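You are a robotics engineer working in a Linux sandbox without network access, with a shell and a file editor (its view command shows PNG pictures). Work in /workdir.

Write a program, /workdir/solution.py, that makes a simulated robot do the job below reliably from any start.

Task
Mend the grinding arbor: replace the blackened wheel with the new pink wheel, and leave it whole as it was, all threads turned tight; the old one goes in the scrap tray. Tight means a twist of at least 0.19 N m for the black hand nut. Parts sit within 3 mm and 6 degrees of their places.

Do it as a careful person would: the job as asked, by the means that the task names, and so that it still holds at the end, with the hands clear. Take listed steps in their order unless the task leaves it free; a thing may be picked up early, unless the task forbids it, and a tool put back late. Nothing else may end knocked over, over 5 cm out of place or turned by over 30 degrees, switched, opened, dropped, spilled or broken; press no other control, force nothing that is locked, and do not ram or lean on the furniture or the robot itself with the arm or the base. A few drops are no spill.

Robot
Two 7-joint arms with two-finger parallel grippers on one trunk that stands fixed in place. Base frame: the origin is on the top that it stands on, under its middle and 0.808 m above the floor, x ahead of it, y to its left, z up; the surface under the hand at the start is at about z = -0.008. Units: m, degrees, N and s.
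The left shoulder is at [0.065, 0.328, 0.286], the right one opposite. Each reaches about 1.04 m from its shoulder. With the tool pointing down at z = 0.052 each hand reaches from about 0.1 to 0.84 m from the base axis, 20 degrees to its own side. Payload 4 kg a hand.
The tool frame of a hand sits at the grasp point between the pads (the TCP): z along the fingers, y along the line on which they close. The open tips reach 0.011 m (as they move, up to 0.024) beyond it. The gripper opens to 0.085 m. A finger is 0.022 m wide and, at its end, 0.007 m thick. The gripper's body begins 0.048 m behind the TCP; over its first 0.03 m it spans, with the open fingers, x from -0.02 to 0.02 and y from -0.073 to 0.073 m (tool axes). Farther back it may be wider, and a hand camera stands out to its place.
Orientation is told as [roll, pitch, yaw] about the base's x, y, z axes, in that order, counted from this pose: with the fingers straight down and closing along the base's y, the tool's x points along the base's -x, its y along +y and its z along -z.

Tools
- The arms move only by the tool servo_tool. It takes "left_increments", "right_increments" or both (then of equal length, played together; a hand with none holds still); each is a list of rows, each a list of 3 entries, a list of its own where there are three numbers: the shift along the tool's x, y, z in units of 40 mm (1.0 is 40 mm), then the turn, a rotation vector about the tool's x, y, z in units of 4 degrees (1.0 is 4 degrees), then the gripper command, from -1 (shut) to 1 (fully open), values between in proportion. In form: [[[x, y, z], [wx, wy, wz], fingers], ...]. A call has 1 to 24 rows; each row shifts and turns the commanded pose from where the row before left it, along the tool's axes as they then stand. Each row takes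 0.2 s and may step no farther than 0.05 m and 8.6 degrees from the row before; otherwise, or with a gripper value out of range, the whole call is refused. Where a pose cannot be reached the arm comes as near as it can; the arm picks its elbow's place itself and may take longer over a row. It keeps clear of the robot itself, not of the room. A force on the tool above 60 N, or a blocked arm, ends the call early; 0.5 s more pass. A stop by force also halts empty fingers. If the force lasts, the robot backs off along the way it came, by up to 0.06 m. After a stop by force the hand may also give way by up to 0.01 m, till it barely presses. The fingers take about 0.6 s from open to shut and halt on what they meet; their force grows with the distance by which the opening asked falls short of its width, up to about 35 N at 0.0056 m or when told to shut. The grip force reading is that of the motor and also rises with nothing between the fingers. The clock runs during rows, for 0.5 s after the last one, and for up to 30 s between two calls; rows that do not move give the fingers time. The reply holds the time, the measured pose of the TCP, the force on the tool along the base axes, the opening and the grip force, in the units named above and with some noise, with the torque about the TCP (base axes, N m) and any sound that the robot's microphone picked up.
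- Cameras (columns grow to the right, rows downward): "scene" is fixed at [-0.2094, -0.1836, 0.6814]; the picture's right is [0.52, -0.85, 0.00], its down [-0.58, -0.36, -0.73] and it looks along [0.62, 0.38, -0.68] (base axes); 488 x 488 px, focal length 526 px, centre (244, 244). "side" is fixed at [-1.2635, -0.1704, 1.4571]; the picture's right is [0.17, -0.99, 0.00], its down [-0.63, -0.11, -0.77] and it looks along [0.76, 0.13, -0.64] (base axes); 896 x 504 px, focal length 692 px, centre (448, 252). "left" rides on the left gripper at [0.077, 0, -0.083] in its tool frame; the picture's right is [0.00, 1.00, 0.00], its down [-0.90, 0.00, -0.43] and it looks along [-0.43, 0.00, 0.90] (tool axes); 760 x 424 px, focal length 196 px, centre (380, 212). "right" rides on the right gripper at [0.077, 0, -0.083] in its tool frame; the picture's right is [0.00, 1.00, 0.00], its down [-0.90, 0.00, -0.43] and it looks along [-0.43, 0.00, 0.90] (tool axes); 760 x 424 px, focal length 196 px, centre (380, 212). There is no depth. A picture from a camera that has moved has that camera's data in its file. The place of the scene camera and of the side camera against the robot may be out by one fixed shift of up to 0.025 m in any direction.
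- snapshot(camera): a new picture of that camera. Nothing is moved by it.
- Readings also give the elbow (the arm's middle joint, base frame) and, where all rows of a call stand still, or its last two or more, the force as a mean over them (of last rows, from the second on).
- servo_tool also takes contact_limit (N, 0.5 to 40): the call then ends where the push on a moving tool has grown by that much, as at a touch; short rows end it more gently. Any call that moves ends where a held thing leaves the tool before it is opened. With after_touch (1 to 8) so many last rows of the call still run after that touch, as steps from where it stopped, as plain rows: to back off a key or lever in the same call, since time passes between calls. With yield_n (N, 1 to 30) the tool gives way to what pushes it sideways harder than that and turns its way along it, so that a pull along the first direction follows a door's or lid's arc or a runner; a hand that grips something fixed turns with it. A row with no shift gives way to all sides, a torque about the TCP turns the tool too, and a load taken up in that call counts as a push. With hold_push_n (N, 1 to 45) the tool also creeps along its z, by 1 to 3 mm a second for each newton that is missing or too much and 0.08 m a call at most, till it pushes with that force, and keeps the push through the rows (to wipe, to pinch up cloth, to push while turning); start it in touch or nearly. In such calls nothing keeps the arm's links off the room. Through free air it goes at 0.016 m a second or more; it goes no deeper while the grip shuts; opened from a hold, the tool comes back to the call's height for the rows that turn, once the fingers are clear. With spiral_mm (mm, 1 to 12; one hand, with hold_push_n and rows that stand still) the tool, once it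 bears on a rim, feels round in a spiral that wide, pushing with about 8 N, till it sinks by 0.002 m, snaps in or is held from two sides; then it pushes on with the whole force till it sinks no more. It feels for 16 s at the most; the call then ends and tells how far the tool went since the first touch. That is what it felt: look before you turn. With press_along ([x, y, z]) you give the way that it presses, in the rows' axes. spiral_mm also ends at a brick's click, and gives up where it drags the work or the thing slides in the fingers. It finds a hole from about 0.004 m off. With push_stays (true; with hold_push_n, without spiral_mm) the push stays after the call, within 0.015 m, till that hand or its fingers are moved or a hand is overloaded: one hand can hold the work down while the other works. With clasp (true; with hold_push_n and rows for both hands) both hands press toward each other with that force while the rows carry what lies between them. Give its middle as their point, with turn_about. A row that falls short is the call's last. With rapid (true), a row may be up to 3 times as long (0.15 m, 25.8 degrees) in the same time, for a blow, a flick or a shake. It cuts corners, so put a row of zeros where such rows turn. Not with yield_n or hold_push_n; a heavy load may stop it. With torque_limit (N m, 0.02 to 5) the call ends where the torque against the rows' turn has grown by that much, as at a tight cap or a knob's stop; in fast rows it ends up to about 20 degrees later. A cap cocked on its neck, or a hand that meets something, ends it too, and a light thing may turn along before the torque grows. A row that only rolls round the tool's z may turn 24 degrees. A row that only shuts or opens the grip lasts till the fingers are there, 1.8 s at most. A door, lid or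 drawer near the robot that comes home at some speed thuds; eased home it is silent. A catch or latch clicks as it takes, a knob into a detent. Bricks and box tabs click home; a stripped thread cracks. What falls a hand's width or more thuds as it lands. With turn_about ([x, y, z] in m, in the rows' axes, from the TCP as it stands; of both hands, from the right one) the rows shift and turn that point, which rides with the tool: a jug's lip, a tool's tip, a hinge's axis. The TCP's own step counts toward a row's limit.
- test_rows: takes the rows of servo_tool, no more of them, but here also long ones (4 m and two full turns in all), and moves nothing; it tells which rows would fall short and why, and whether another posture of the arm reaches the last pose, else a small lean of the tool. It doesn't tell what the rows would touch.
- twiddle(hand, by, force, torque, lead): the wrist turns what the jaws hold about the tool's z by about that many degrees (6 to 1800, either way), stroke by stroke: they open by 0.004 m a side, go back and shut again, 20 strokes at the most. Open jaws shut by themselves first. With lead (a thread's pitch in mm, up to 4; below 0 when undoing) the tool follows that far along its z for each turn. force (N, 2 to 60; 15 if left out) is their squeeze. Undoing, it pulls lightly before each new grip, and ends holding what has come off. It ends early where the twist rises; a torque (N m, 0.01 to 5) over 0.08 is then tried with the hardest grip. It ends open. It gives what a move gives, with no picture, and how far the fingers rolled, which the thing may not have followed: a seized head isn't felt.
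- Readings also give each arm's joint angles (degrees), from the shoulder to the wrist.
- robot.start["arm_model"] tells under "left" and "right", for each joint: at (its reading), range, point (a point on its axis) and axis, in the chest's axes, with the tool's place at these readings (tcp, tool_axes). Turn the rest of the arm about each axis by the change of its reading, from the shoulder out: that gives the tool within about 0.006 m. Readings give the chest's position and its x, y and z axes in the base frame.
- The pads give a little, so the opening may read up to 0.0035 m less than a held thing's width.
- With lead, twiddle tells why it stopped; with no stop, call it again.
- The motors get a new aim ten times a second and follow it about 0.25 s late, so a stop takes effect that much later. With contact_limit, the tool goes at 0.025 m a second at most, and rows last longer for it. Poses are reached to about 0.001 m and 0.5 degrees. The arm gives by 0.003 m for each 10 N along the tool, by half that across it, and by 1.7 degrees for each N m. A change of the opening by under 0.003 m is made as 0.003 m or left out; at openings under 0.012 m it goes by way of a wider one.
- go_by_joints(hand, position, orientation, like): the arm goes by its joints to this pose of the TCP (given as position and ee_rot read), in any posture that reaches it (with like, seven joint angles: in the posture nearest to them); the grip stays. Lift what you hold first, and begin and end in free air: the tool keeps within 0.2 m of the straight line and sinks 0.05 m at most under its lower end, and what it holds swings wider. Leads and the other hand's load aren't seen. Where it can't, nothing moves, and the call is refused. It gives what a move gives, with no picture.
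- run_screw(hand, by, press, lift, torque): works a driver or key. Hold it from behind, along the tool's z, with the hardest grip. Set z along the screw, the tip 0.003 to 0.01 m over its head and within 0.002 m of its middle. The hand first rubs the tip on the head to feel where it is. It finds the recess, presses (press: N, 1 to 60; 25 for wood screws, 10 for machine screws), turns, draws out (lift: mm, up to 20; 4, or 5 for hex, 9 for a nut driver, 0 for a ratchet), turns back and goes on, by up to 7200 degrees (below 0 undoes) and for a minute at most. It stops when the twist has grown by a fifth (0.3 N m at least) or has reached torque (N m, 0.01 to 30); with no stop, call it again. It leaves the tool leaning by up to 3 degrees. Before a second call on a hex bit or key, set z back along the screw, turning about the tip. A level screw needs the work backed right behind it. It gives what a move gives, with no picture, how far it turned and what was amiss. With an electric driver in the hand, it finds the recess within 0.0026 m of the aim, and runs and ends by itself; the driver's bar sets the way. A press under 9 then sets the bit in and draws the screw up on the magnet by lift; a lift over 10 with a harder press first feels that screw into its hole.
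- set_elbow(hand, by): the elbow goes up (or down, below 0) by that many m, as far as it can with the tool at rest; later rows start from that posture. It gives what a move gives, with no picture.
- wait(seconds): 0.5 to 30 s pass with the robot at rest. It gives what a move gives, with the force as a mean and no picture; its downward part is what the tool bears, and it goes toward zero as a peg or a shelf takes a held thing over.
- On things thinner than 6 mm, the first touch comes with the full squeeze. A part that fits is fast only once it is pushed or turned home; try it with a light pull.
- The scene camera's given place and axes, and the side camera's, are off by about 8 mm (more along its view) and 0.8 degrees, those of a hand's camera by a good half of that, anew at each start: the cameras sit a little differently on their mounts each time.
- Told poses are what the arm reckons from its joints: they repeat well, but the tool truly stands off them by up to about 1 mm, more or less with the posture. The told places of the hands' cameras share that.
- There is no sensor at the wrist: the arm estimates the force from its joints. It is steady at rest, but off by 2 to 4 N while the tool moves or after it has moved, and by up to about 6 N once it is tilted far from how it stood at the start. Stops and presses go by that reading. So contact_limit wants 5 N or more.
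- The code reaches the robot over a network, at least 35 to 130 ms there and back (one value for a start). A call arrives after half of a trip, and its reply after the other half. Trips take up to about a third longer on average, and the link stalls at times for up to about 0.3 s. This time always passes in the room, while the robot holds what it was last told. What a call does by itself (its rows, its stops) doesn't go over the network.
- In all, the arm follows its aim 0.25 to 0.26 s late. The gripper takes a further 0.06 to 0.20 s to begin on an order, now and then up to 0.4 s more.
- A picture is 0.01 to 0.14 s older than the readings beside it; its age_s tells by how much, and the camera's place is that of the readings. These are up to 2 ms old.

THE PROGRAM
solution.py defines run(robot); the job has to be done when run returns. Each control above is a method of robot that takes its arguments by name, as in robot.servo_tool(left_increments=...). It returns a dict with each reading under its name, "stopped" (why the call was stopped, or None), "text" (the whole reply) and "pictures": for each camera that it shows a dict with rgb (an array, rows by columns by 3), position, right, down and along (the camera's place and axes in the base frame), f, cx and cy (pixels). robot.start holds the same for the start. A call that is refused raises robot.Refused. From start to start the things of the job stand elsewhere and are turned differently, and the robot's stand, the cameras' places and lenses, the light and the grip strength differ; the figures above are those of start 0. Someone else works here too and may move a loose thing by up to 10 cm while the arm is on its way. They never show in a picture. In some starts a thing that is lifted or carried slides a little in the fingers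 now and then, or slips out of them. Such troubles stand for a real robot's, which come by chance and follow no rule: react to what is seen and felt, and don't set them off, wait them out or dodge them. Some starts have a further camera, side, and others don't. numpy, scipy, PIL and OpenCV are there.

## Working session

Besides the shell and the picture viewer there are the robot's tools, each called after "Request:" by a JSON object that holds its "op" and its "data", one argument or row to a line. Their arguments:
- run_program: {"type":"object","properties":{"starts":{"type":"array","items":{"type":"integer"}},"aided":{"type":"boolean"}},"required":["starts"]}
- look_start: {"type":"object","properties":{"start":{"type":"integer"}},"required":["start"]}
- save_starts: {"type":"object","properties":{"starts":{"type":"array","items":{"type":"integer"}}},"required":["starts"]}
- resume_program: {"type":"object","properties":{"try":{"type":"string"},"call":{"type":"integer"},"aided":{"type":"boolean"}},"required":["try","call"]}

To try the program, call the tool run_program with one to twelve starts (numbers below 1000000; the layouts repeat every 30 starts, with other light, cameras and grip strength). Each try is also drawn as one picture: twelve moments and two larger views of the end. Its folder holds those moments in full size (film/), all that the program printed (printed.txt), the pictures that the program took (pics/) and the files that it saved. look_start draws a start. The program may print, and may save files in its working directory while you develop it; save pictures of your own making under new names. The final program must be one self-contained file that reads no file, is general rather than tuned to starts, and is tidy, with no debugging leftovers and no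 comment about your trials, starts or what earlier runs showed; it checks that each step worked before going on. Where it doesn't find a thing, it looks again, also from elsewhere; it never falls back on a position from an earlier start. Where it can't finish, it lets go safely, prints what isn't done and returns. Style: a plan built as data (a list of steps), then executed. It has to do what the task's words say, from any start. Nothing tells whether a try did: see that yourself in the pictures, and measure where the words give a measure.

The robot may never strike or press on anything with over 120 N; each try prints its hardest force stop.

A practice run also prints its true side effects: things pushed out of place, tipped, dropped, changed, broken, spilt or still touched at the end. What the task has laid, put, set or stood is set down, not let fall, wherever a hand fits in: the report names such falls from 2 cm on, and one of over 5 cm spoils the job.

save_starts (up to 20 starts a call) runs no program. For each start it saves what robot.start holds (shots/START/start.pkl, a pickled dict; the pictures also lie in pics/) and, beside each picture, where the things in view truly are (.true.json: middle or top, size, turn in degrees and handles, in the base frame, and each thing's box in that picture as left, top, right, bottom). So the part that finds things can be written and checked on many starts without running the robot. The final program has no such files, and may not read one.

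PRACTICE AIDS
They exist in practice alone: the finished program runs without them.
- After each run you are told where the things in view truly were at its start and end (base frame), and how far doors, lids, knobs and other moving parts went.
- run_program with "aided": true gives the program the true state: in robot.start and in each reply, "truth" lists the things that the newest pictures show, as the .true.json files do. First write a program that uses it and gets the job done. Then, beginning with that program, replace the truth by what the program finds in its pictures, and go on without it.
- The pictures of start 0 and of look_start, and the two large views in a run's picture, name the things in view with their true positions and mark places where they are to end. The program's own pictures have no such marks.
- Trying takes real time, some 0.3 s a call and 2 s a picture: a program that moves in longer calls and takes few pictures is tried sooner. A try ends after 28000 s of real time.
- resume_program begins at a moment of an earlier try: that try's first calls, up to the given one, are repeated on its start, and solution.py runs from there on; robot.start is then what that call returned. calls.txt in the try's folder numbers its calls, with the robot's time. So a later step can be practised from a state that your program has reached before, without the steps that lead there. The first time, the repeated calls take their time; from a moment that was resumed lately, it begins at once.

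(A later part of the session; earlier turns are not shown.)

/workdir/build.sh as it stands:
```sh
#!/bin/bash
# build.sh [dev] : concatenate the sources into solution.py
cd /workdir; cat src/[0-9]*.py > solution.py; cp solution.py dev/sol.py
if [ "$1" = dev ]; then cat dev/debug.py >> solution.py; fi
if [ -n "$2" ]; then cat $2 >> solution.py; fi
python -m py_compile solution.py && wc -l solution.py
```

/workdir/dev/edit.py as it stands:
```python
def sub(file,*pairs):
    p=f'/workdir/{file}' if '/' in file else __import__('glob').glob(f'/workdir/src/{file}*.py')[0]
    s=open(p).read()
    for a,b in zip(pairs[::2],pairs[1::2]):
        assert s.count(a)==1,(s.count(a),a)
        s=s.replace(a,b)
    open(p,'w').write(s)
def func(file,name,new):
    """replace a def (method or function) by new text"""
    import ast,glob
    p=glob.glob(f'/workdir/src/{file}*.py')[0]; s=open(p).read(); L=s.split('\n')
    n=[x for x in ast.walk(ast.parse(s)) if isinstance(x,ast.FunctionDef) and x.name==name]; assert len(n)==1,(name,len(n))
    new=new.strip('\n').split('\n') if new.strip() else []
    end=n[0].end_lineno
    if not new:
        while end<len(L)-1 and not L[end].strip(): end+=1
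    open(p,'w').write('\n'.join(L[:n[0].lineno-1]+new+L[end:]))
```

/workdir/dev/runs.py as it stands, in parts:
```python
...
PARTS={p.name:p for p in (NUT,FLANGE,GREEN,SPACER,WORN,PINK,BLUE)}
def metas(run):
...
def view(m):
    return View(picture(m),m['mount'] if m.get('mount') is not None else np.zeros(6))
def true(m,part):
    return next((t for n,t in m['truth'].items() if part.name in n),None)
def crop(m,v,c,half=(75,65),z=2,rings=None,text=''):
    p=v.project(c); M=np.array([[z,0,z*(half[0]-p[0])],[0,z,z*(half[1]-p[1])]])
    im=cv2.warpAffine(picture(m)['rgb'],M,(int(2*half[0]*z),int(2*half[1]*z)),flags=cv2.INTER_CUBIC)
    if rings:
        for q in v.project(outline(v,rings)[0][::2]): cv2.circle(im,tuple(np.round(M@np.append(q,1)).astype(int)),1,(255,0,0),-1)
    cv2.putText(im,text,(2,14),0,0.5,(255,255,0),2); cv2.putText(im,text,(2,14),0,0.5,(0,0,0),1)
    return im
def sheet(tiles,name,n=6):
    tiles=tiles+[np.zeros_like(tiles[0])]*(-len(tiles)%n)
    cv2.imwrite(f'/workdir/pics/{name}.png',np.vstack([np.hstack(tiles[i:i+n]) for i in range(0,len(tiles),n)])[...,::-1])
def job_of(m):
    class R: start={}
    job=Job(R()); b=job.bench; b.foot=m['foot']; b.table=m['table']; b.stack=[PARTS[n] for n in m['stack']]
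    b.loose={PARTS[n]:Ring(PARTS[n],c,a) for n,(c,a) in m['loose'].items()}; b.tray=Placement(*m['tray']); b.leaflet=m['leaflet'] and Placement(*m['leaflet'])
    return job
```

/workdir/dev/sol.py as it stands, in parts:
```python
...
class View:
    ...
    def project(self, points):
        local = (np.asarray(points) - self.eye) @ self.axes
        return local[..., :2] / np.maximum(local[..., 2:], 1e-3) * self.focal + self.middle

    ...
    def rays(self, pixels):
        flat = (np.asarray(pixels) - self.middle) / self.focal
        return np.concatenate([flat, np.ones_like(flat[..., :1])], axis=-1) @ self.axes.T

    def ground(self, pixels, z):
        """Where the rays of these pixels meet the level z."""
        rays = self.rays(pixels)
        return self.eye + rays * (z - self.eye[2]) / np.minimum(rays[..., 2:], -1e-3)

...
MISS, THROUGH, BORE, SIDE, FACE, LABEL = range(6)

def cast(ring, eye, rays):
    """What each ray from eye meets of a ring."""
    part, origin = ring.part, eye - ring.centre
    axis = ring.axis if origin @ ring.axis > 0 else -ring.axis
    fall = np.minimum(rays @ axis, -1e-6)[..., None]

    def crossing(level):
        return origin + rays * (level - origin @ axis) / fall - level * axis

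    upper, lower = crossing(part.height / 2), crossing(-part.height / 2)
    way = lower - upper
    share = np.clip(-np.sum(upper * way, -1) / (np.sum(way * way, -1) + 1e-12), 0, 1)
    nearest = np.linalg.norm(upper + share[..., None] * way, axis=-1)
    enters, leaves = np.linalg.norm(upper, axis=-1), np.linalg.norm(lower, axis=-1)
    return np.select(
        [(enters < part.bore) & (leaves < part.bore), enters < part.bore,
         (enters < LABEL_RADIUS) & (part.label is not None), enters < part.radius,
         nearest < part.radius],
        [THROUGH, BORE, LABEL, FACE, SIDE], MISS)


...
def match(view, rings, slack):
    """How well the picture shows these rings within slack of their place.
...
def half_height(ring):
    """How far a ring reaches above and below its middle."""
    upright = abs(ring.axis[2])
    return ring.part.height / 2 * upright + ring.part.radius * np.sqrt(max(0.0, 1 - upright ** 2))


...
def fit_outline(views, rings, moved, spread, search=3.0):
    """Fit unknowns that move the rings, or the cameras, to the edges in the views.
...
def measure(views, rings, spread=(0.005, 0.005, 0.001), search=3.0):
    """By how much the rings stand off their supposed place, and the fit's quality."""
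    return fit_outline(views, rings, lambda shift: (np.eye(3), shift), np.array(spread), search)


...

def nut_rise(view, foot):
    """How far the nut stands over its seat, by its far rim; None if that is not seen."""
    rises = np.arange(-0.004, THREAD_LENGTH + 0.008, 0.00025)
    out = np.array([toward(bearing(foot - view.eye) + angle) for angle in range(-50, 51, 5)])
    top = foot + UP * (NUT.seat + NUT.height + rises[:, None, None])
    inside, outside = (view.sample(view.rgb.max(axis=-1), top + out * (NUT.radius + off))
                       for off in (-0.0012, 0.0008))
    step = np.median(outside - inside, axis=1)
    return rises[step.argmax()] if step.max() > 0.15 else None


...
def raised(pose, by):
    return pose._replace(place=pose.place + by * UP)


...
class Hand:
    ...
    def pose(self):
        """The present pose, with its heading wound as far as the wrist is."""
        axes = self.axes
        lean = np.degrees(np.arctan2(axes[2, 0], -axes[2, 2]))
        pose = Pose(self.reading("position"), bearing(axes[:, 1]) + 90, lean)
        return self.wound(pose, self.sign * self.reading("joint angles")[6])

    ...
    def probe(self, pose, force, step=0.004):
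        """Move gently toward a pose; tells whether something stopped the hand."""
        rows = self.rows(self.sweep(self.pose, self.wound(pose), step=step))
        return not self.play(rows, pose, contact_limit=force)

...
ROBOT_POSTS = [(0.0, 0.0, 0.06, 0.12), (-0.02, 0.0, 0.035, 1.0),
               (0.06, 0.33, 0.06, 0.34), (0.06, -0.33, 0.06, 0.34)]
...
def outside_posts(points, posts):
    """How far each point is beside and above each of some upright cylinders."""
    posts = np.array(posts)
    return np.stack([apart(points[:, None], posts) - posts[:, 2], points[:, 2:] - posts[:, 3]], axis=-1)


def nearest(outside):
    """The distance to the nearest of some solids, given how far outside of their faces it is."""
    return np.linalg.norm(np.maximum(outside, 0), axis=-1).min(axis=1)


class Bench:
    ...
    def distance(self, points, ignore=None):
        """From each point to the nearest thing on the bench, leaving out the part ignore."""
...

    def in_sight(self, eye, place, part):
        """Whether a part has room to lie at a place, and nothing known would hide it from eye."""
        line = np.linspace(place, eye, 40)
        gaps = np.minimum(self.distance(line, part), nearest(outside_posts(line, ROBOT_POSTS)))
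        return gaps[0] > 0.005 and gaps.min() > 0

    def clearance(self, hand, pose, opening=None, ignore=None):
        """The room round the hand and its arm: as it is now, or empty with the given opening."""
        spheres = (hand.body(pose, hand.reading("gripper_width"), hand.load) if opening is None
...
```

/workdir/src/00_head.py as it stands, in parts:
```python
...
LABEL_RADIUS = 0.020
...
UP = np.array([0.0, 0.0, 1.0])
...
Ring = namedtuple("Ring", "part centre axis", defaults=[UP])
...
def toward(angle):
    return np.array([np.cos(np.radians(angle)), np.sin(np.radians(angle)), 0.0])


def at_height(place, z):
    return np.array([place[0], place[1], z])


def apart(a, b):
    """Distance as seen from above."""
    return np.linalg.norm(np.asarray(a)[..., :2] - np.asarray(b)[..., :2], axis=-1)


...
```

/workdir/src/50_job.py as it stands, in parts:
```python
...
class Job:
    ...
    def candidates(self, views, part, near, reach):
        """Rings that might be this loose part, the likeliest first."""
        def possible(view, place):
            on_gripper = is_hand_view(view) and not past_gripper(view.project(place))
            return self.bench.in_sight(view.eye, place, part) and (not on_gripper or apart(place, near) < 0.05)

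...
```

```bash
cd /workdir && for s in 69 83; do grep -m1 -B22 'SETBACK.*sticks' runs/016_start$s/log.txt | cut -c1-170 | head -14; echo; done; for d in runs/015_* runs/016_*; do grep -E 'start_nut/(probe|roll|nut_is_free)' $d/log.txt | sed -E 's/.*start_nut\/([a-z_]+)[^ ]* \[[-0-9.]+ [-0-9.]+ ([-0-9.]+) ?\].* F \[[-0-9.]+ [-0-9.]+ ([-0-9.]+) ?\].*\]( TOUCH)?.*/\1 \2 F\3\4/' | tr '\n' ';'; echo; done
```

```text
396 574s l start_nut/present/move/follow [-0.5 -0.1 157.9] [0.1 -0.2 -64.9] F [0.3 0.2 -2.2] Tz -0.03 w 35.3 g 42 [49 53 36 58 -29 77 -134]
397 575s l start_nut/present/load_has_slid/sight_load/look/rest [-0.4 -0.1 158.1] [0.1 -0.2 -64.9] F [0.3 0.2 -2.3] Tz -0.03 w 35.3 g 42 [49 53 36 58 -29 77 -134]
398 SNAP left start_nut/present/load_has_slid/sight_load/look
> sight_load 1.0
399 576s l start_nut/present/move/follow [-0.2 0.5 150.2] [0.1 -0.2 -64.9] F [1.8 1.3 -0.2] Tz -0.07 w 35.3 g 42 [50 54 38 58 -30 76 -133]
400 577s l start_nut/present/move/follow [-0.2 -0. 143.9] [0.2 0.2 -64.9] F [-0.6 -1. -1.5] Tz -0.03 w 35.3 g 42 [50 54 38 58 -30 76 -133]
401 579s l start_nut/probe [0.1 -0. 136.6] [0.1 0.2 -64.9] F [1.1 -0.5 0.8] Tz 0.01 w 35.3 g 42 [50 55 37 59 -31 75 -133] TOUCH
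402 588s l start_nut/roll [0.3 -0.1 134.7] [0.1 0.1 -5.2] F [3.5 0. 3.6] Tz 0.01 w 35.3 g 42 [22 56 -31 57 26 73 136]
403 590s l start_nut/nut_is_free/probe [0.4 -0.1 134.7] [0. 0.1 -5.1] F [4.6 -2.4 -5.7] Tz -0.03 w 35.3 g 42 [22 56 -31 57 26 74 136]
404 591s l start_nut/draw_up/probe [0.3 -0.1 134.7] [0.1 0.1 -5.1] F [2.6 -0.7 0.4] Tz -0.01 w 35.3 g 42 [22 56 -31 57 26 74 136] TOUCH
405 592s l start_nut/draw_up/roll [0.3 -0.1 134.8] [0. 0.1 10.3] F [1.3 0.5 0.1] Tz -0.01 w 35.3 g 42 [26 54 -20 57 17 72 126]
406 593s l start_nut/draw_up/probe [0.3 -0.1 134.8] [0. 0.1 10.2] F [1.2 0.6 -0.4] Tz 0.01 w 35.3 g 42 [26 54 -20 57 17 72 126] TOUCH
407 594s l start_nut/draw_up/roll [0.4 -0. 134.6] [0. 0.2 -19.9] F [1.4 -0.1 -1.2] Tz 0.04 w 35.3 g 42 [19 58 -42 57 36 76 146]
408 596s l start_nut/draw_up/probe [0.3 -0. 134.6] [0. 0.1 -19.9] F [0.7 0.4 -0.6] Tz 0.04 w 35.3 g 42 [19 58 -42 57 36 76 146] TOUCH

371 528s l start_nut/present/move/follow [-0.1 0.4 157.4] [0.2 0. -67.3] F [1.5 0.3 -2.1] Tz -0.05 w 35.1 g 43 [56 44 36 77 -26 67 -130]
372 529s l start_nut/present/load_has_slid/sight_load/look/rest [-0.1 0.3 157.9] [0.2 0. -67.3] F [1.5 0.3 -2. ] Tz -0.05 w 35.1 g 43 [56 44 36 77 -26 67 -130]
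373 SNAP left start_nut/present/load_has_slid/sight_load/look
> sight_load 0.25
374 530s l start_nut/present/move/follow [-0.4 0.3 150.7] [0.2 0. -67.3] F [1.3 0.1 -1.2] Tz 0.14 w 35.1 g 43 [56 45 36 77 -27 66 -130]
375 531s l start_nut/present/move/follow [-0.1 -0.1 143.2] [0.2 0. -67.3] F [-0.8 0.3 -1.1] Tz 0.13 w 35.1 g 43 [56 46 35 78 -27 65 -130]
376 533s l start_nut/probe [-0.1 -0.2 136.2] [0.2 0. -67.3] F [1.5 -0.3 0.5] Tz -0.05 w 35.1 g 43 [56 46 35 78 -27 64 -130] TOUCH
377 542s l start_nut/roll [0.4 -0.1 135.5] [0. -0.1 -7.3] F [0.2 3.1 4. ] Tz 0.08 w 35.1 g 43 [16 50 -41 76 34 66 127]
378 544s l start_nut/nut_is_free/probe [0.4 -0.1 135.6] [0. 0. -7.3] F [3.9 0.4 -7. ] Tz 0.03 w 35.1 g 43 [16 50 -41 76 34 66 127]
379 545s l start_nut/draw_up/probe [0.4 -0.1 135.6] [0. 0. -7.3] F [1. 1.6 -1.1] Tz 0.02 w 35.1 g 43 [16 50 -41 76 34 66 127] TOUCH
380 546s l start_nut/draw_up/roll [0.3 -0.1 135.5] [0.1 0.1 7.8] F [0.9 0.9 -1.7] Tz -0.14 w 35.1 g 43 [21 47 -30 76 24 63 118]
381 547s l start_nut/draw_up/probe [0.3 -0.1 135.5] [0.1 0.1 7.8] F [0.2 1. -1. ] Tz -0.08 w 35.1 g 44 [21 47 -30 76 24 63 118] TOUCH
382 548s l start_nut/draw_up/roll [0.5 -0. 135.6] [0. -0.2 -22.4] F [2. -0.4 -0.8] Tz -0.06 w 35.1 g 42 [12 54 -52 76 43 70 136]
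383 549s l start_nut/draw_up/probe [0.5 -0. 135.6] [0. -0.2 -22.4] F [1.4 -0.3 -0.1] Tz -0.06 w 35.1 g 44 [12 54 -52 76 43 70 136] TOUCH

probe 135.9 F0.8 TOUCH;roll 134.2 F4.4;nut_is_free 134.2 F1.6 TOUCH;
probe 135.7 F-0.4 TOUCH;roll 134.5 F4.4;nut_is_free 134.5 F-1.3 TOUCH;
probe 135.6 F0.9 TOUCH;roll 134.6 F4.2;nut_is_free 134.6 F1.4 TOUCH;
probe 136.3 F-0.3 TOUCH;roll 134.7 F2.8;nut_is_free 134.7 F-1.6 TOUCH;
probe 136.3 F0.6 TOUCH;roll 134.7 F5.9;nut_is_free 134.7 F0. TOUCH;
probe 136.4 F2.4 TOUCH;roll 134.8 F3.8;nut_is_free 134.9 F1.7 TOUCH;

probe 135.9 F0.4 TOUCH;roll 134.5 F4.;nut_is_free 134.5 F0. TOUCH;
probe 136.1 F0.4 TOUCH;roll 134.4 F4.7;nut_is_free 134.4 F-2. TOUCH;

probe 135.7 F0.6 TOUCH;roll 134.3 F5.2;nut_is_free 134.3 F1.4 TOUCH;
probe 136.4 F2.5 TOUCH;roll 135. F5.3;nut_is_free 135. F0.9 TOUCH;
probe 136.6 F0.8 TOUCH;roll 134.7 F3.6;nut_is_free 134.7 F-5.7;probe 136. F0.9 TOUCH;roll 134.4 F5.4;nut_is_free 134.4 F-1.8 TOUCH;
probe 136.2 F0.3 TOUCH;roll 134.5 F5.2;nut_is_free 134.5 F-0.6 TOUCH;
probe 136.3 F2. TOUCH;roll 134.3 F6.;nut_is_free 134.3 F2.3 TOUCH;
probe 136.4 F-1.4 TOUCH;roll 134.4 F2.9;nut_is_free 134.4 F-3.2 TOUCH;
probe 136.3 F-0.6 TOUCH;roll 134.2 F4.1;nut_is_free 134.2 F-3. TOUCH;
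probe 136.4 F0.8 TOUCH;roll 134.7 F4.;nut_is_free 134.7 F0.8 TOUCH;
probe 136.7 F0.7 TOUCH;roll 135.3 F3.4;nut_is_free 135.3 F-0.6 TOUCH;
probe 136.6 F0.7 TOUCH;roll 134.8 F3.1;nut_is_free 134.8 F0. TOUCH;
probe 136. F0. TOUCH;roll 134.4 F4.2;nut_is_free 134.4 F-1.5 TOUCH;
probe 136. F2. TOUCH;roll 134.5 F3.5;nut_is_free 134.5 F1.7 TOUCH;
probe 136.2 F0.5 TOUCH;roll 135.5 F4.;nut_is_free 135.6 F-7.;probe 136.4 F-0.5 TOUCH;roll 135.6 F4.;nut_is_free 135.6 F-7.1;probe 136.3 F1.4 TOUCH;roll 135.6 F3.2;nut_is_free 135.6 F-8.;probe 136.6 F0.4 TOUCH;roll 135.7 F6.;nut_is_free 135.7 F1.6 TOUCH;
probe 135.9 F-1.7 TOUCH;roll 134.4 F3.;nut_is_free 134.4 F-3.6 TOUCH;
```

```bash
cd /workdir/dev && python - <<'EOF'
from edit import *
func('50','nut_is_free','''
    def nut_is_free(self):
        """Pull lightly at the held nut; tells whether it came up."""
        start = self.hand.pose
        self.hand.probe(raised(start, 0.009), 8, step=0.001)
        return self.hand.pose.place[2] > start.place[2] + 0.0035
''')
EOF
cd /workdir; cat > dev/slips.sh <<'EOF'
for d in "$@"; do grep -B2 'SETBACK.*slipped' $d/log.txt | grep -v '^--' | sed -E 's/^[0-9]+ ([0-9]+s) . [a-z_]+\/([^ ]*) (\[[^]]*\]).*\](.*)/\1 \2 \3\4/; s/\(.*hand\).*//; s/!+ SETBACK the//; s/slipped.*/\n/' | tr '\n' ' ' | sed 's/   /\n/g' | sed "s/^/${d#runs/} /" 2>/dev/null; done
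EOF
for d in runs/013_* runs/015_* runs/016_*; do grep -B2 'SETBACK.*slipped' $d/log.txt | grep -v '^--' | sed -E 's/^[0-9]+ ([0-9]+s) . [a-z_]+\/([^ ]*) (\[[^]]*\]).*\](.*)/\1 \2 \3\4/; s/\(.*hand\).*//; s/!+ SETBACK the//; s/slipped.*/@/' | tr '\n' ' ' | tr '@' '\n'; done
```

```text
253s lift_off/draw_up/probe [-0.1 -0.6 158.3] 256s lay_aside/set_down/go/follow [-39.6 -119.8 167.6] heard: thud stopped in row 10   steel flange 
 389s present/pick_up/move/follow [120.9 -25.9 52.2] 391s present/go/follow [121.5 -25.3 176.2] stopped in row 5   pink wheel 
 488s present/pick_up/move/follow [-119.9 -20.4 51.7] 490s present/go/follow [-120.7 -20.5 175.1] stopped in row 5   thin green wheel 
 604s pick_up/move/follow [-100.2 -40.5 52.1] 606s lay_aside/set_down/go/follow [-99.8 -40.2 66.3] stopped in row 6   blackened wheel 
 791s pick_up/move/follow [-39.8 -100.4 52.2] 791s lay_aside/set_down/go/follow [-39.6 -100.4 52.1] stopped in row 1   blackened wheel 
 339s lift_off/grip_on_spindle/shut_on/set_jaws [0.3 -0.1 63.6] 343s lift_off/draw_up/probe [0.1 -0.4 135.4] stopped in row 19   blackened wheel 
 393s pick_up/move/follow [-79.3 -99.9 51.7] 395s lay_aside/set_down/go/follow [-80. -100.1 67.1] stopped in row 6   blackened wheel 
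 305s lift_off/draw_up/probe [-0.3 -0.1 160.3] 307s lay_aside/set_down/go/follow [119.7 -40. 169.1] heard: thud stopped in row 9   brass spacer 
 338s pick_up/move/follow [42.5 -51.2 55.8] 341s lay_aside/set_down/go/follow [126.3 -45.9 73. ] stopped in row 8   brass spacer 
 537s present/pick_up/move/follow [-46. 90.4 51.6] 539s present/go/follow [-46.4 90.7 176.4] stopped in row 5   pink wheel 
 418s present/pick_up/move/follow [-59.8 180.4 55.2] 420s present/go/follow [-54.8 165.9 157. ] heard: thud stopped in row 5   brass spacer 
 475s present/pick_up/move/follow [-0.1 -200.9 55. ] 477s present/go/follow [-0.5 -91.8 162.6] heard: thud stopped in row 8   brass spacer 
 > sight_load 0.0 331s lift_off/draw_up/probe [0.8 0.6 120.4] stopped in row 10   brass spacer 
 > sight_load -0.25 384s lift_off/draw_up/probe [-0.1 -0.3 108.7] stopped in row 12   blackened wheel 
 > sight_load -0.25 359s lift_off/draw_up/probe [0.7 -0.5 102.4] stopped in row 11   blackened wheel 
 > sight_load -0.25 337s lift_off/draw_up/probe [0.3 0.3 137.7] stopped in row 13   brass spacer 
 > sight_load 1.0 393s lift_off/draw_up/probe [0.4 -0.4 146.5] stopped in row 21   blackened wheel 
 
```

```bash
cd /workdir/dev && python - <<'EOF'
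from edit import *
func('10','cast','''
def cast(ring, eye, rays):
    """What each ray from eye meets of a ring."""
    part, origin, axis = ring.part, eye - ring.centre, ring.axis
    faces = (np.array([-0.5, 0.5]) * part.height - origin @ axis) / (rays @ axis + 1e-9)[..., None]
    crossings = origin + rays[..., None, :] * np.clip(np.sort(faces), 0, 10)[..., None]
    first, second = np.moveaxis(crossings - (crossings @ axis)[..., None] * axis, -2, 0)
    way = second - first
    share = np.clip(-np.sum(first * way, -1) / (np.sum(way * way, -1) + 1e-12), 0, 1)
    enters, passes, leaves = np.linalg.norm([first, first + share[..., None] * way, second], axis=-1)
    return np.select(
        [(enters < part.bore) & (leaves < part.bore), enters < part.bore,
         (enters < LABEL_RADIUS) & (part.label is not None), enters < part.radius,
         passes < part.radius],
        [THROUGH, BORE, LABEL, FACE, SIDE], MISS)
''')
sub('20','''def nut_rise(view, foot):''','''def fit_tilt(view, flat):
    """The ring near flat that leans on something or stands on edge, and the fit's quality."""
    part, table, guesses = flat.part, flat.centre[2] - flat.part.height / 2, []
    for tilt, side in product((22, 45, 68, 90), range(0, 360, 20)):
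        ring = flat._replace(axis=toward(tilt)[:2] @ [UP, toward(side)])
        ring = ring._replace(centre=view.ground(view.project(flat.centre), table + half_height(ring)))
        likeness, shift = match(view, [ring], 0.015)
        guesses.append((likeness, ring._replace(centre=ring.centre + shift)))
    fits = []
    for _, ring in sorted(guesses, key=lambda guess: -guess[0])[:6]:
        def moved(values, centre=ring.centre):
            turn = Rotation.from_rotvec(values[3:]).as_matrix()
            return turn, centre + values[:3] - turn @ centre

        values, quality = fit_outline([view], [ring], moved, np.array([0.002, 0.002, 0.001, 0.1, 0.1, 0.1]))
        fits.append((Ring(part, ring.centre + values[:3], moved(values)[0] @ ring.axis), quality))
    return max(fits, key=lambda fit: fit[1] + 2 * match(view, [fit[0]], 0.001)[0])


def nut_rise(view, foot):''')
func('40','in_sight','''
    def in_sight(self, eye, place, part):
        """Whether no other part lies at a place, and nothing known would hide it from eye."""
        line = np.linspace(place + 0.012 * UP, eye, 40)
        return (all(apart(place, ring.centre) > other.radius + 0.005
                    for other, ring in self.loose.items() if other is not part)
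                and min(self.distance(line, part).min(), nearest(outside_posts(line, ROBOT_POSTS)).min()) > 0)
''')
EOF
cd /workdir && ./build.sh && cd dev && cat > t_tilt.py <<'EOF'
from runs import *
import time
tiles=[]; flatq={}
for run in sorted(os.listdir('/workdir/runs')):
  if not run.startswith(tuple(sys.argv[1:])): continue
  for m in metas(run):
    if 'look_at' not in m['where'] or m['pose'][0][2]>0.17: continue
    v=view(m); job=job_of(m); aim=at_height(v.eye,0) if abs(m['pose'][2])<20 else m['pose'][0]+m['axes'][:,2]*0.08
    near=[(apart(t[0],aim),p,t) for p in PARTS.values() for t in [true(m,p)] if t and t[0][2]<0.04]
    if not near: continue
    d,part,t=min(near,key=lambda e:e[0])
    if d>0.04: continue
    job.bench.loose={}
    C=job.candidates([v],part,np.array(t[0]),0.15); C=[c for c in C if apart(c.centre,t[0])<0.03]
    odd=5<t[1]<175
    if not C: print(run,part.name,'NO CANDIDATE',t); tiles.append(crop(m,v,np.array(t[0]),text='none')); continue
    q=measure([v],[C[0]],(0.005,0.005,0.005))[1]
    if not odd: flatq.setdefault(part.name,[]).append(q)
    if odd or q<0.7:
        t0=time.time(); r,qq=fit_tilt(v,C[0]); tl=np.degrees(np.arccos(abs(r.axis[2])))
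        print(run,part.name,'true tilt',t[1],f'flat q {q:.2f} l {match(v,[C[0]],0.002)[0]:.2f} | tilt {tl:.0f} q {qq:.2f} l {match(v,[r],0.002)[0]:.2f} err',(r.centre-t[0])*1000,f'{time.time()-t0:.1f}s')
        tiles.append(crop(m,v,np.array(t[0]),rings=[r],text=f'{t[1]} {tl:.0f} {qq:.2f}'))
print({k:(len(q),round(min(q),2),round(np.median(q),2)) for k,q in flatq.items()})
sheet(tiles[:15],'tilt',5)
EOF
python t_tilt.py 013 014 015 016 | sed 's/np.float64//g'
```

```text
1622 solution.py
014_start16 steel flange true tilt 0 flat q 0.61 l 0.72 | tilt 23 q 0.67 l 0.77 err [2.6 0.6 6.6] 0.4s
014_start16 steel flange true tilt 0 flat q 0.56 l 0.72 | tilt 35 q 0.61 l 0.78 err [ 2.9  1.1 12.2] 0.4s
014_start23 steel flange true tilt 180 flat q 0.67 l 0.69 | tilt 13 q 0.60 l 0.68 err [1.2 0.4 7.1] 0.6s
014_start23 steel flange true tilt 180 flat q 0.51 l 0.70 | tilt 22 q 0.58 l 0.70 err [ 0.6 -1.3  7. ] 0.6s
015_start34 steel flange true tilt 0 flat q 0.65 l 0.76 | tilt 12 q 0.78 l 0.76 err [ 0.1 -0.8  6.6] 0.4s
015_start35 steel flange true tilt 0 flat q 0.67 l 0.76 | tilt 12 q 0.73 l 0.75 err [-1.9  0.4  6.9] 0.4s
015_start37 steel flange true tilt 0 flat q 0.66 l 0.65 | tilt 27 q 0.59 l 0.73 err [-1.3 -3.3 12.2] 0.4s
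015_start38 steel flange true tilt 0 flat q 0.70 l 0.73 | tilt 11 q 0.81 l 0.76 err [-1.  -0.4  6.4] 0.4s
015_start43 steel flange true tilt 0 flat q 0.59 l 0.71 | tilt 14 q 0.81 l 0.72 err [1.  0.  7.4] 0.4s
016_start70 steel flange true tilt 0 flat q 0.69 l 0.75 | tilt 12 q 0.66 l 0.75 err [-0.3  1.5  7.2] 0.4s
016_start74 steel flange true tilt 0 flat q 0.55 l 0.62 | tilt 36 q 0.52 l 0.67 err [-2.3 -3.3 13. ] 0.4s
016_start75 steel flange true tilt 0 flat q 0.64 l 0.75 | tilt 10 q 0.71 l 0.74 err [-1.1  0.   6.3] 0.4s
016_start76 steel flange true tilt 0 flat q 0.66 l 0.64 | tilt 28 q 0.55 l 0.69 err [-0.4  3.1 12. ] 0.4s
016_start79 pink wheel NO CANDIDATE ([0.17, 0.319, 0.003], 0, 51.0)
016_start79 steel flange true tilt 0 flat q 0.70 l 0.68 | tilt 27 q 0.66 l 0.74 err [-0.4 -2.7 12.6] 0.4s
016_start81 steel flange true tilt 0 flat q 0.61 l 0.76 | tilt 23 q 0.62 l 0.80 err [-1.7  1.1  6.5] 0.4s
016_start83 steel flange true tilt 0 flat q 0.58 l 0.69 | tilt 15 q 0.74 l 0.72 err [-1.2 -0.7  6.2] 0.4s
016_start84 steel flange true tilt 0 flat q 0.66 l 0.71 | tilt 13 q 0.77 l 0.72 err [-1.4 -0.   6.9] 0.4s
{'black hand nut': (31, (0.98), (1.0)), 'steel flange': (31, (0.51), (0.7)), 'pink wheel': (27, (0.88), (1.0)), 'brass spacer': (31, (0.92), (0.98)), 'thin green wheel': (22, (0.91), (0.98)), 'blackened wheel': (2, (0.98), (0.99))}
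```

View /workdir/pics/tilt.png

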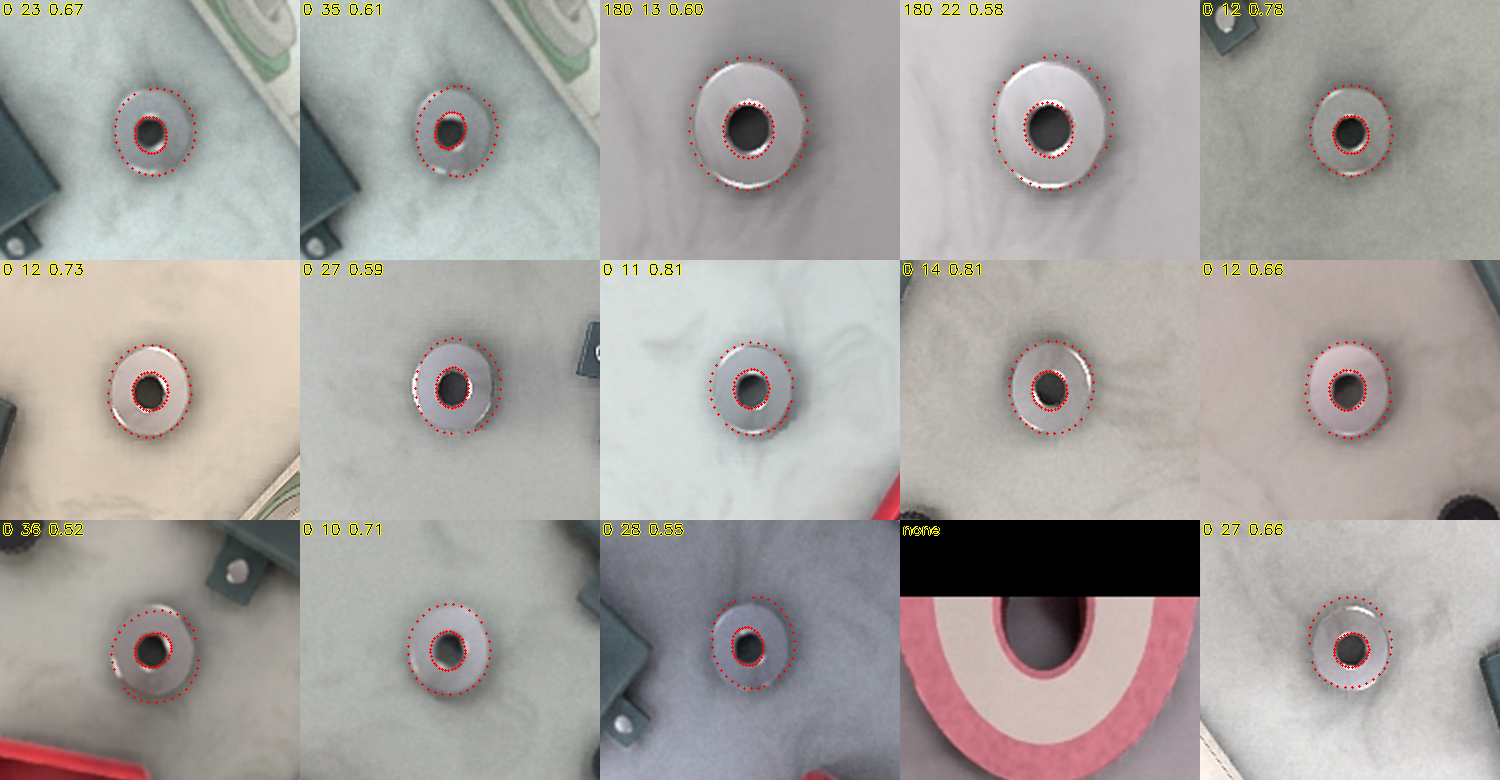

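```bash
cd /workdir && wc -l src/* && cat src/00_head.py src/10_vision.py
```

```text
  109 src/00_head.py
  194 src/10_vision.py
  286 src/20_fit.py
  294 src/30_arm.py
  109 src/40_bench.py
  630 src/50_job.py
 1622 total
"""Mend the grinding arbor: swap the blackened wheel for the pink one.

The stack is taken off the spindle from the top down and laid out on the table,
the blackened wheel goes into the scrap tray, and the stack is built up again on
the pink wheel.  PLAN, at the end of the file, lists the steps; Job carries them out.

Lengths are in m and angles in degrees; places are in the robot's base frame.
"""

from collections import namedtuple
from contextlib import suppress
from itertools import islice, product

import cv2
import numpy as np
from scipy import ndimage
from scipy.optimize import least_squares
from scipy.spatial.transform import Rotation

# ---------------------------------------------------------------------------
# The things of the job
# ---------------------------------------------------------------------------

# Every part is a ring.  "seat" is the height of its underside over the table
# when it sits on the spindle.  Colours are relative to the table's; "label" is
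# the colour of a wheel's paper label.
Part = namedtuple("Part", "name radius bore height seat colour label")

CREAM = (1.25, 1.2, 1.13)
NUT = Part("black hand nut", 0.0177, 0.007, 0.016, 0.1005, (0.28, 0.28, 0.31), None)
FLANGE = Part("steel flange", 0.021, 0.009, 0.012, 0.088, (1.02, 1.0, 1.05), None)
GREEN = Part("thin green wheel", 0.028, 0.0095, 0.012, 0.076, (0.58, 0.93, 0.76), CREAM)
SPACER = Part("brass spacer", 0.018, 0.009, 0.014, 0.062, (1.05, 0.76, 0.25), None)
WORN = Part("blackened wheel", 0.028, 0.0095, 0.020, 0.042, (0.5, 0.38, 0.42), (0.6, 0.55, 0.5))
PINK = Part("pink wheel", 0.028, 0.0095, 0.020, 0.042, (1.28, 0.78, 0.88), CREAM)
BLUE = Part("coarse blue wheel", 0.028, 0.0095, 0.016, None, (0.58, 0.8, 1.2), CREAM)
PLATE = Part("arbor's foot", 0.051, 0.0, 0.012, 0.0, (0.5, 0.58, 0.62), None)

LABEL_RADIUS = 0.020
SPINDLE_TOP = 0.113
THREAD_PITCH = 0.00175
THREAD_LENGTH = 0.0105
TRAY_SIZE = np.array([0.13, 0.11, 0.03])
TRAY_FLOOR = 0.004

UP = np.array([0.0, 0.0, 1.0])

# A part in space: its middle and the direction of its axis.
Ring = namedtuple("Ring", "part centre axis", defaults=[UP])


class Setback(Exception):
    """A step did not work out this time."""


class NoWay(Setback):
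    """No clear way leads to where a hand is wanted."""


class Slip(Setback):
    """A ring has left the fingers."""

    def __init__(self, ring):
        super().__init__(f"the {ring.part.name} slipped out of the fingers")
        self.ring = ring


def unit(vector):
    return vector / np.linalg.norm(vector, axis=-1, keepdims=True)


def wrap(angle):
    return (angle + 180.0) % 360.0 - 180.0


def bearing(vector):
    return np.degrees(np.arctan2(vector[1], vector[0]))


def toward(angle):
    return np.array([np.cos(np.radians(angle)), np.sin(np.radians(angle)), 0.0])


def at_height(place, z):
    return np.array([place[0], place[1], z])


def apart(a, b):
    """Distance as seen from above."""
    return np.linalg.norm(np.asarray(a)[..., :2] - np.asarray(b)[..., :2], axis=-1)


def level_grid(centre, reach, step, z):
    """Points of a level square around centre; the first index runs along x."""
    offsets = np.arange(-reach, reach + step / 2, step)
    x, y = np.meshgrid(centre[0] + offsets, centre[1] + offsets, indexing="ij")
    return np.stack([x, y, np.full_like(x, z)], axis=-1)


def top_face(ring):
    """A ring's upper face, as a ring without height."""
    return Ring(ring.part._replace(height=1e-4), ring.centre + ring.axis * ring.part.height / 2, ring.axis)


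def stacked(parts, foot):
    """The rings of parts that sit on the spindle whose foot is given."""
    return [Ring(part, foot + UP * (part.seat + part.height / 2)) for part in parts]


# ---------------------------------------------------------------------------
# Pictures
# ---------------------------------------------------------------------------

def shades(rgb):
    """Brightness and two colour differences, weighted for comparing patches."""
    red, green, blue = np.moveaxis(np.asarray(rgb, np.float32), -1, 0)
    return np.stack([(red + green + blue) / 3, 1.3 * (red - green),
                     1.3 * (blue - (red + green) / 2)], axis=-1)


class View:
    """A picture with its camera's place, in colours relative to the table's.

    mount corrects the camera's place: a shift and a rotation vector (radians),
    both in the camera's axes.
    """

    def __init__(self, picture, mount=np.zeros(6)):
        self.told_eye = np.asarray(picture["position"], float)
        self.told_axes = np.column_stack([picture[k] for k in ("right", "down", "along")])
        self.focal = picture["f"]
        self.middle = np.array([picture["cx"], picture["cy"]]) - 0.5
        self.rgb = np.asarray(picture["rgb"], np.float32)
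        self.size = np.array(self.rgb.shape[1::-1])
        self.remount(mount)
        self.rgb = self.rgb / self._table_colour()
        self.shades = shades(self.rgb)

    def remount(self, mount):
        self.eye = self.told_eye + self.told_axes @ mount[:3]
        self.axes = self.told_axes @ Rotation.from_rotvec(mount[3:]).as_matrix()

    def _table_colour(self):
        """The usual colour of the brighter half of the table near the camera's aim."""
        aim = self.ground(self.middle - [0, 0.15 * self.size[1]], 0.0)
        if self.eye[2] > 0.58:
            aim = np.array([0.4, 0.0, 0.0])
        reach = min(0.25, self.eye[2])
        points = level_grid(aim, reach, reach / 25, 0.0).reshape(-1, 3)
        colours = self.sample(self.rgb, points[self.shows(points)])
        if len(colours) < 50:
            colours = self.rgb[::8, ::8].reshape(-1, 3)
        light = colours.sum(axis=1)
        usual = (light >= np.percentile(light, 40)) & (light <= np.percentile(light, 80))
        return np.maximum(np.median(colours[usual], axis=0), 1.0)

    def project(self, points):
        local = (np.asarray(points) - self.eye) @ self.axes
        return local[..., :2] / np.maximum(local[..., 2:], 1e-3) * self.focal + self.middle

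    def shows(self, points, margin=1):
        pixels = self.project(points)
        return np.all((pixels >= margin) & (pixels <= self.size - 1 - margin), axis=-1)

    def rays(self, pixels):
        flat = (np.asarray(pixels) - self.middle) / self.focal
        return np.concatenate([flat, np.ones_like(flat[..., :1])], axis=-1) @ self.axes.T

    def ground(self, pixels, z):
        """Where the rays of these pixels meet the level z."""
        rays = self.rays(pixels)
        return self.eye + rays * (z - self.eye[2]) / np.minimum(rays[..., 2:], -1e-3)

    def scale(self, point):
        """Pixels per metre at this point."""
        return self.focal / max((point - self.eye) @ self.axes[:, 2], 0.02)

    def sample(self, image, points):
        return read_pixels(image, self.project(points))


def read_pixels(image, pixels):
    """Interpolated values of an image at (column, row) places."""
    where = [pixels[..., 1], pixels[..., 0]]
    if image.ndim == 2:
        return ndimage.map_coordinates(image, where, order=1, mode="nearest")
    return np.stack([read_pixels(image[..., k], pixels) for k in range(image.shape[2])], axis=-1)


# ---------------------------------------------------------------------------
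# Finding rings: paint what they should look like, and match that
# ---------------------------------------------------------------------------

MISS, THROUGH, BORE, SIDE, FACE, LABEL = range(6)


def cast(ring, eye, rays):
    """What each ray from eye meets of a ring."""
    part, origin, axis = ring.part, eye - ring.centre, ring.axis
    faces = (np.array([-0.5, 0.5]) * part.height - origin @ axis) / (rays @ axis + 1e-9)[..., None]
    crossings = origin + rays[..., None, :] * np.clip(np.sort(faces), 0, 10)[..., None]
    first, second = np.moveaxis(crossings - (crossings @ axis)[..., None] * axis, -2, 0)
    way = second - first
    share = np.clip(-np.sum(first * way, -1) / (np.sum(way * way, -1) + 1e-12), 0, 1)
    enters, passes, leaves = np.linalg.norm([first, first + share[..., None] * way, second], axis=-1)
    return np.select(
        [(enters < part.bore) & (leaves < part.bore), enters < part.bore,
         (enters < LABEL_RADIUS) & (part.label is not None), enters < part.radius,
         passes < part.radius],
        [THROUGH, BORE, LABEL, FACE, SIDE], MISS)


def paint(view, rings, pixels):
    """The expected shades of these pixels; rings are listed from the lowest up."""
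    rays = view.rays(pixels)
    image = np.full(rays.shape, 0.92, np.float32)
    for ring in rings:
        colour, met = np.array(ring.part.colour), cast(ring, view.eye, rays)
        if ring.part is FLANGE and len(rings) == 1 and np.any(met == FACE):
            # Polished steel is as bright as whatever it mirrors.
            colour *= np.clip(np.median(read_pixels(view.shades[..., 0], pixels[met == FACE])), 0.45, 1.2)
        palette = np.array([colour, [0.25] * 3, 0.45 * colour, 0.8 * colour, colour,
                            ring.part.label or colour])
        image[met != MISS] = palette[met[met != MISS]]
    return cv2.GaussianBlur(shades(image), (0, 0), 0.9)


def match(view, rings, slack):
    """How well the picture shows these rings within slack of their place.

    Returns the likeness (1 at best) and the level shift that gives it.
    """
    top = rings[-1].centre
    turn = np.linspace(0, 360, 12, endpoint=False)
    around = np.array([toward(angle) for angle in turn])
    hull = np.concatenate([
        ring.centre + around * (ring.part.radius + 0.008) + side * UP * half_height(ring)
        for ring in rings for side in (-1, 1)])
    corners = view.project(hull)
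    low = np.maximum(np.floor(corners.min(axis=0)), 0).astype(int)
    high = np.minimum(np.ceil(corners.max(axis=0)) + 1, view.size).astype(int)
    if not view.shows(top) or np.any(high - low < 6) or np.any(high - low > 260):
        return 0.0, np.zeros(3)
    pixels = np.stack(np.meshgrid(np.arange(low[0], high[0]), np.arange(low[1], high[1])), -1)
    pattern = paint(view, rings, pixels)
    play = int(np.ceil(slack * view.scale(top)))
    first, last = np.maximum(low - play, 0), np.minimum(high + play, view.size)
    window = view.shades[first[1]:last[1], first[0]:last[0]]
    _, likeness, _, (x, y) = cv2.minMaxLoc(cv2.matchTemplate(window, pattern, cv2.TM_CCOEFF_NORMED))
    seen = window[y:y + pattern.shape[0], x:x + pattern.shape[1]]
    contrast = np.sqrt(seen.var(axis=(0, 1)).sum() / (pattern.var(axis=(0, 1)).sum() + 1e-9))
    shift = view.ground(view.project(top) + first + (x, y) - low, top[2]) - top
    return likeness * min(1.0, contrast / 0.5, 2.5 / (contrast + 1e-9)), shift


def half_height(ring):
    """How far a ring reaches above and below its middle."""
    upright = abs(ring.axis[2])
    return ring.part.height / 2 * upright + ring.part.radius * np.sqrt(max(0.0, 1 - upright ** 2))


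def colour_spots(view, part, centre, reach, z):
    """Places at the level z where the picture has a blob of the part's colour, the best first."""
    step = 0.003
    grid = level_grid(centre, reach, step, z)
    seen = view.sample(view.shades, grid)
    colour, size = (((0.3,) * 3, part.bore) if part is FLANGE else (part.colour, part.radius))
    alike = np.exp(-np.sum(((seen - shades(colour)) / [0.4, 0.25, 0.25]) ** 2, axis=-1))
    alike *= view.shows(grid)
    blob = (ndimage.gaussian_filter(alike, 0.75 * size / step)
            - ndimage.gaussian_filter(alike, 1.6 * size / step))
    peaks = (blob == ndimage.maximum_filter(blob, 9)) & (blob > 0.003)
    return grid[peaks][np.argsort(-blob[peaks])]


def sightings(views, part, build, z, centre, reach, possible=lambda view, place: True):
    """Likely places of a thing as (likeness in each view, place), the best first.

    part gives the colour to look for, at the level z; build(place) gives the
    rings that the thing consists of; possible tells whether a view can show it at a place.
    """
    groups = []
    for number, view in enumerate(views):
        spots = (spot for spot in colour_spots(view, part, centre, reach, z) if possible(view, spot))
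        for spot in islice(spots, 6):
            spot = spot + match(view, build(spot), 0.025)[1]
            likeness, shift = match(view, build(spot), 0.004)
            if likeness < 0.5:
                continue
            place = spot + shift
            group = next((g for g in groups if apart(g[0][2], place) < 0.052), None)
            if group is None:
                groups.append([(number, likeness, place)])
            elif all(entry[0] != number for entry in group):
                group.append((number, likeness, place))
    found = []
    for group in groups:
        numbers, likeness, places = zip(*group)
        weights = [1 / np.sum((views[n].eye - p) ** 2) ** 2 for n, p in zip(numbers, places)]
        found.append((np.array(likeness), np.average(places, axis=0, weights=weights)))
    return sorted(found, key=lambda entry: -np.sum((entry[0] - 0.5) ** 2))
```

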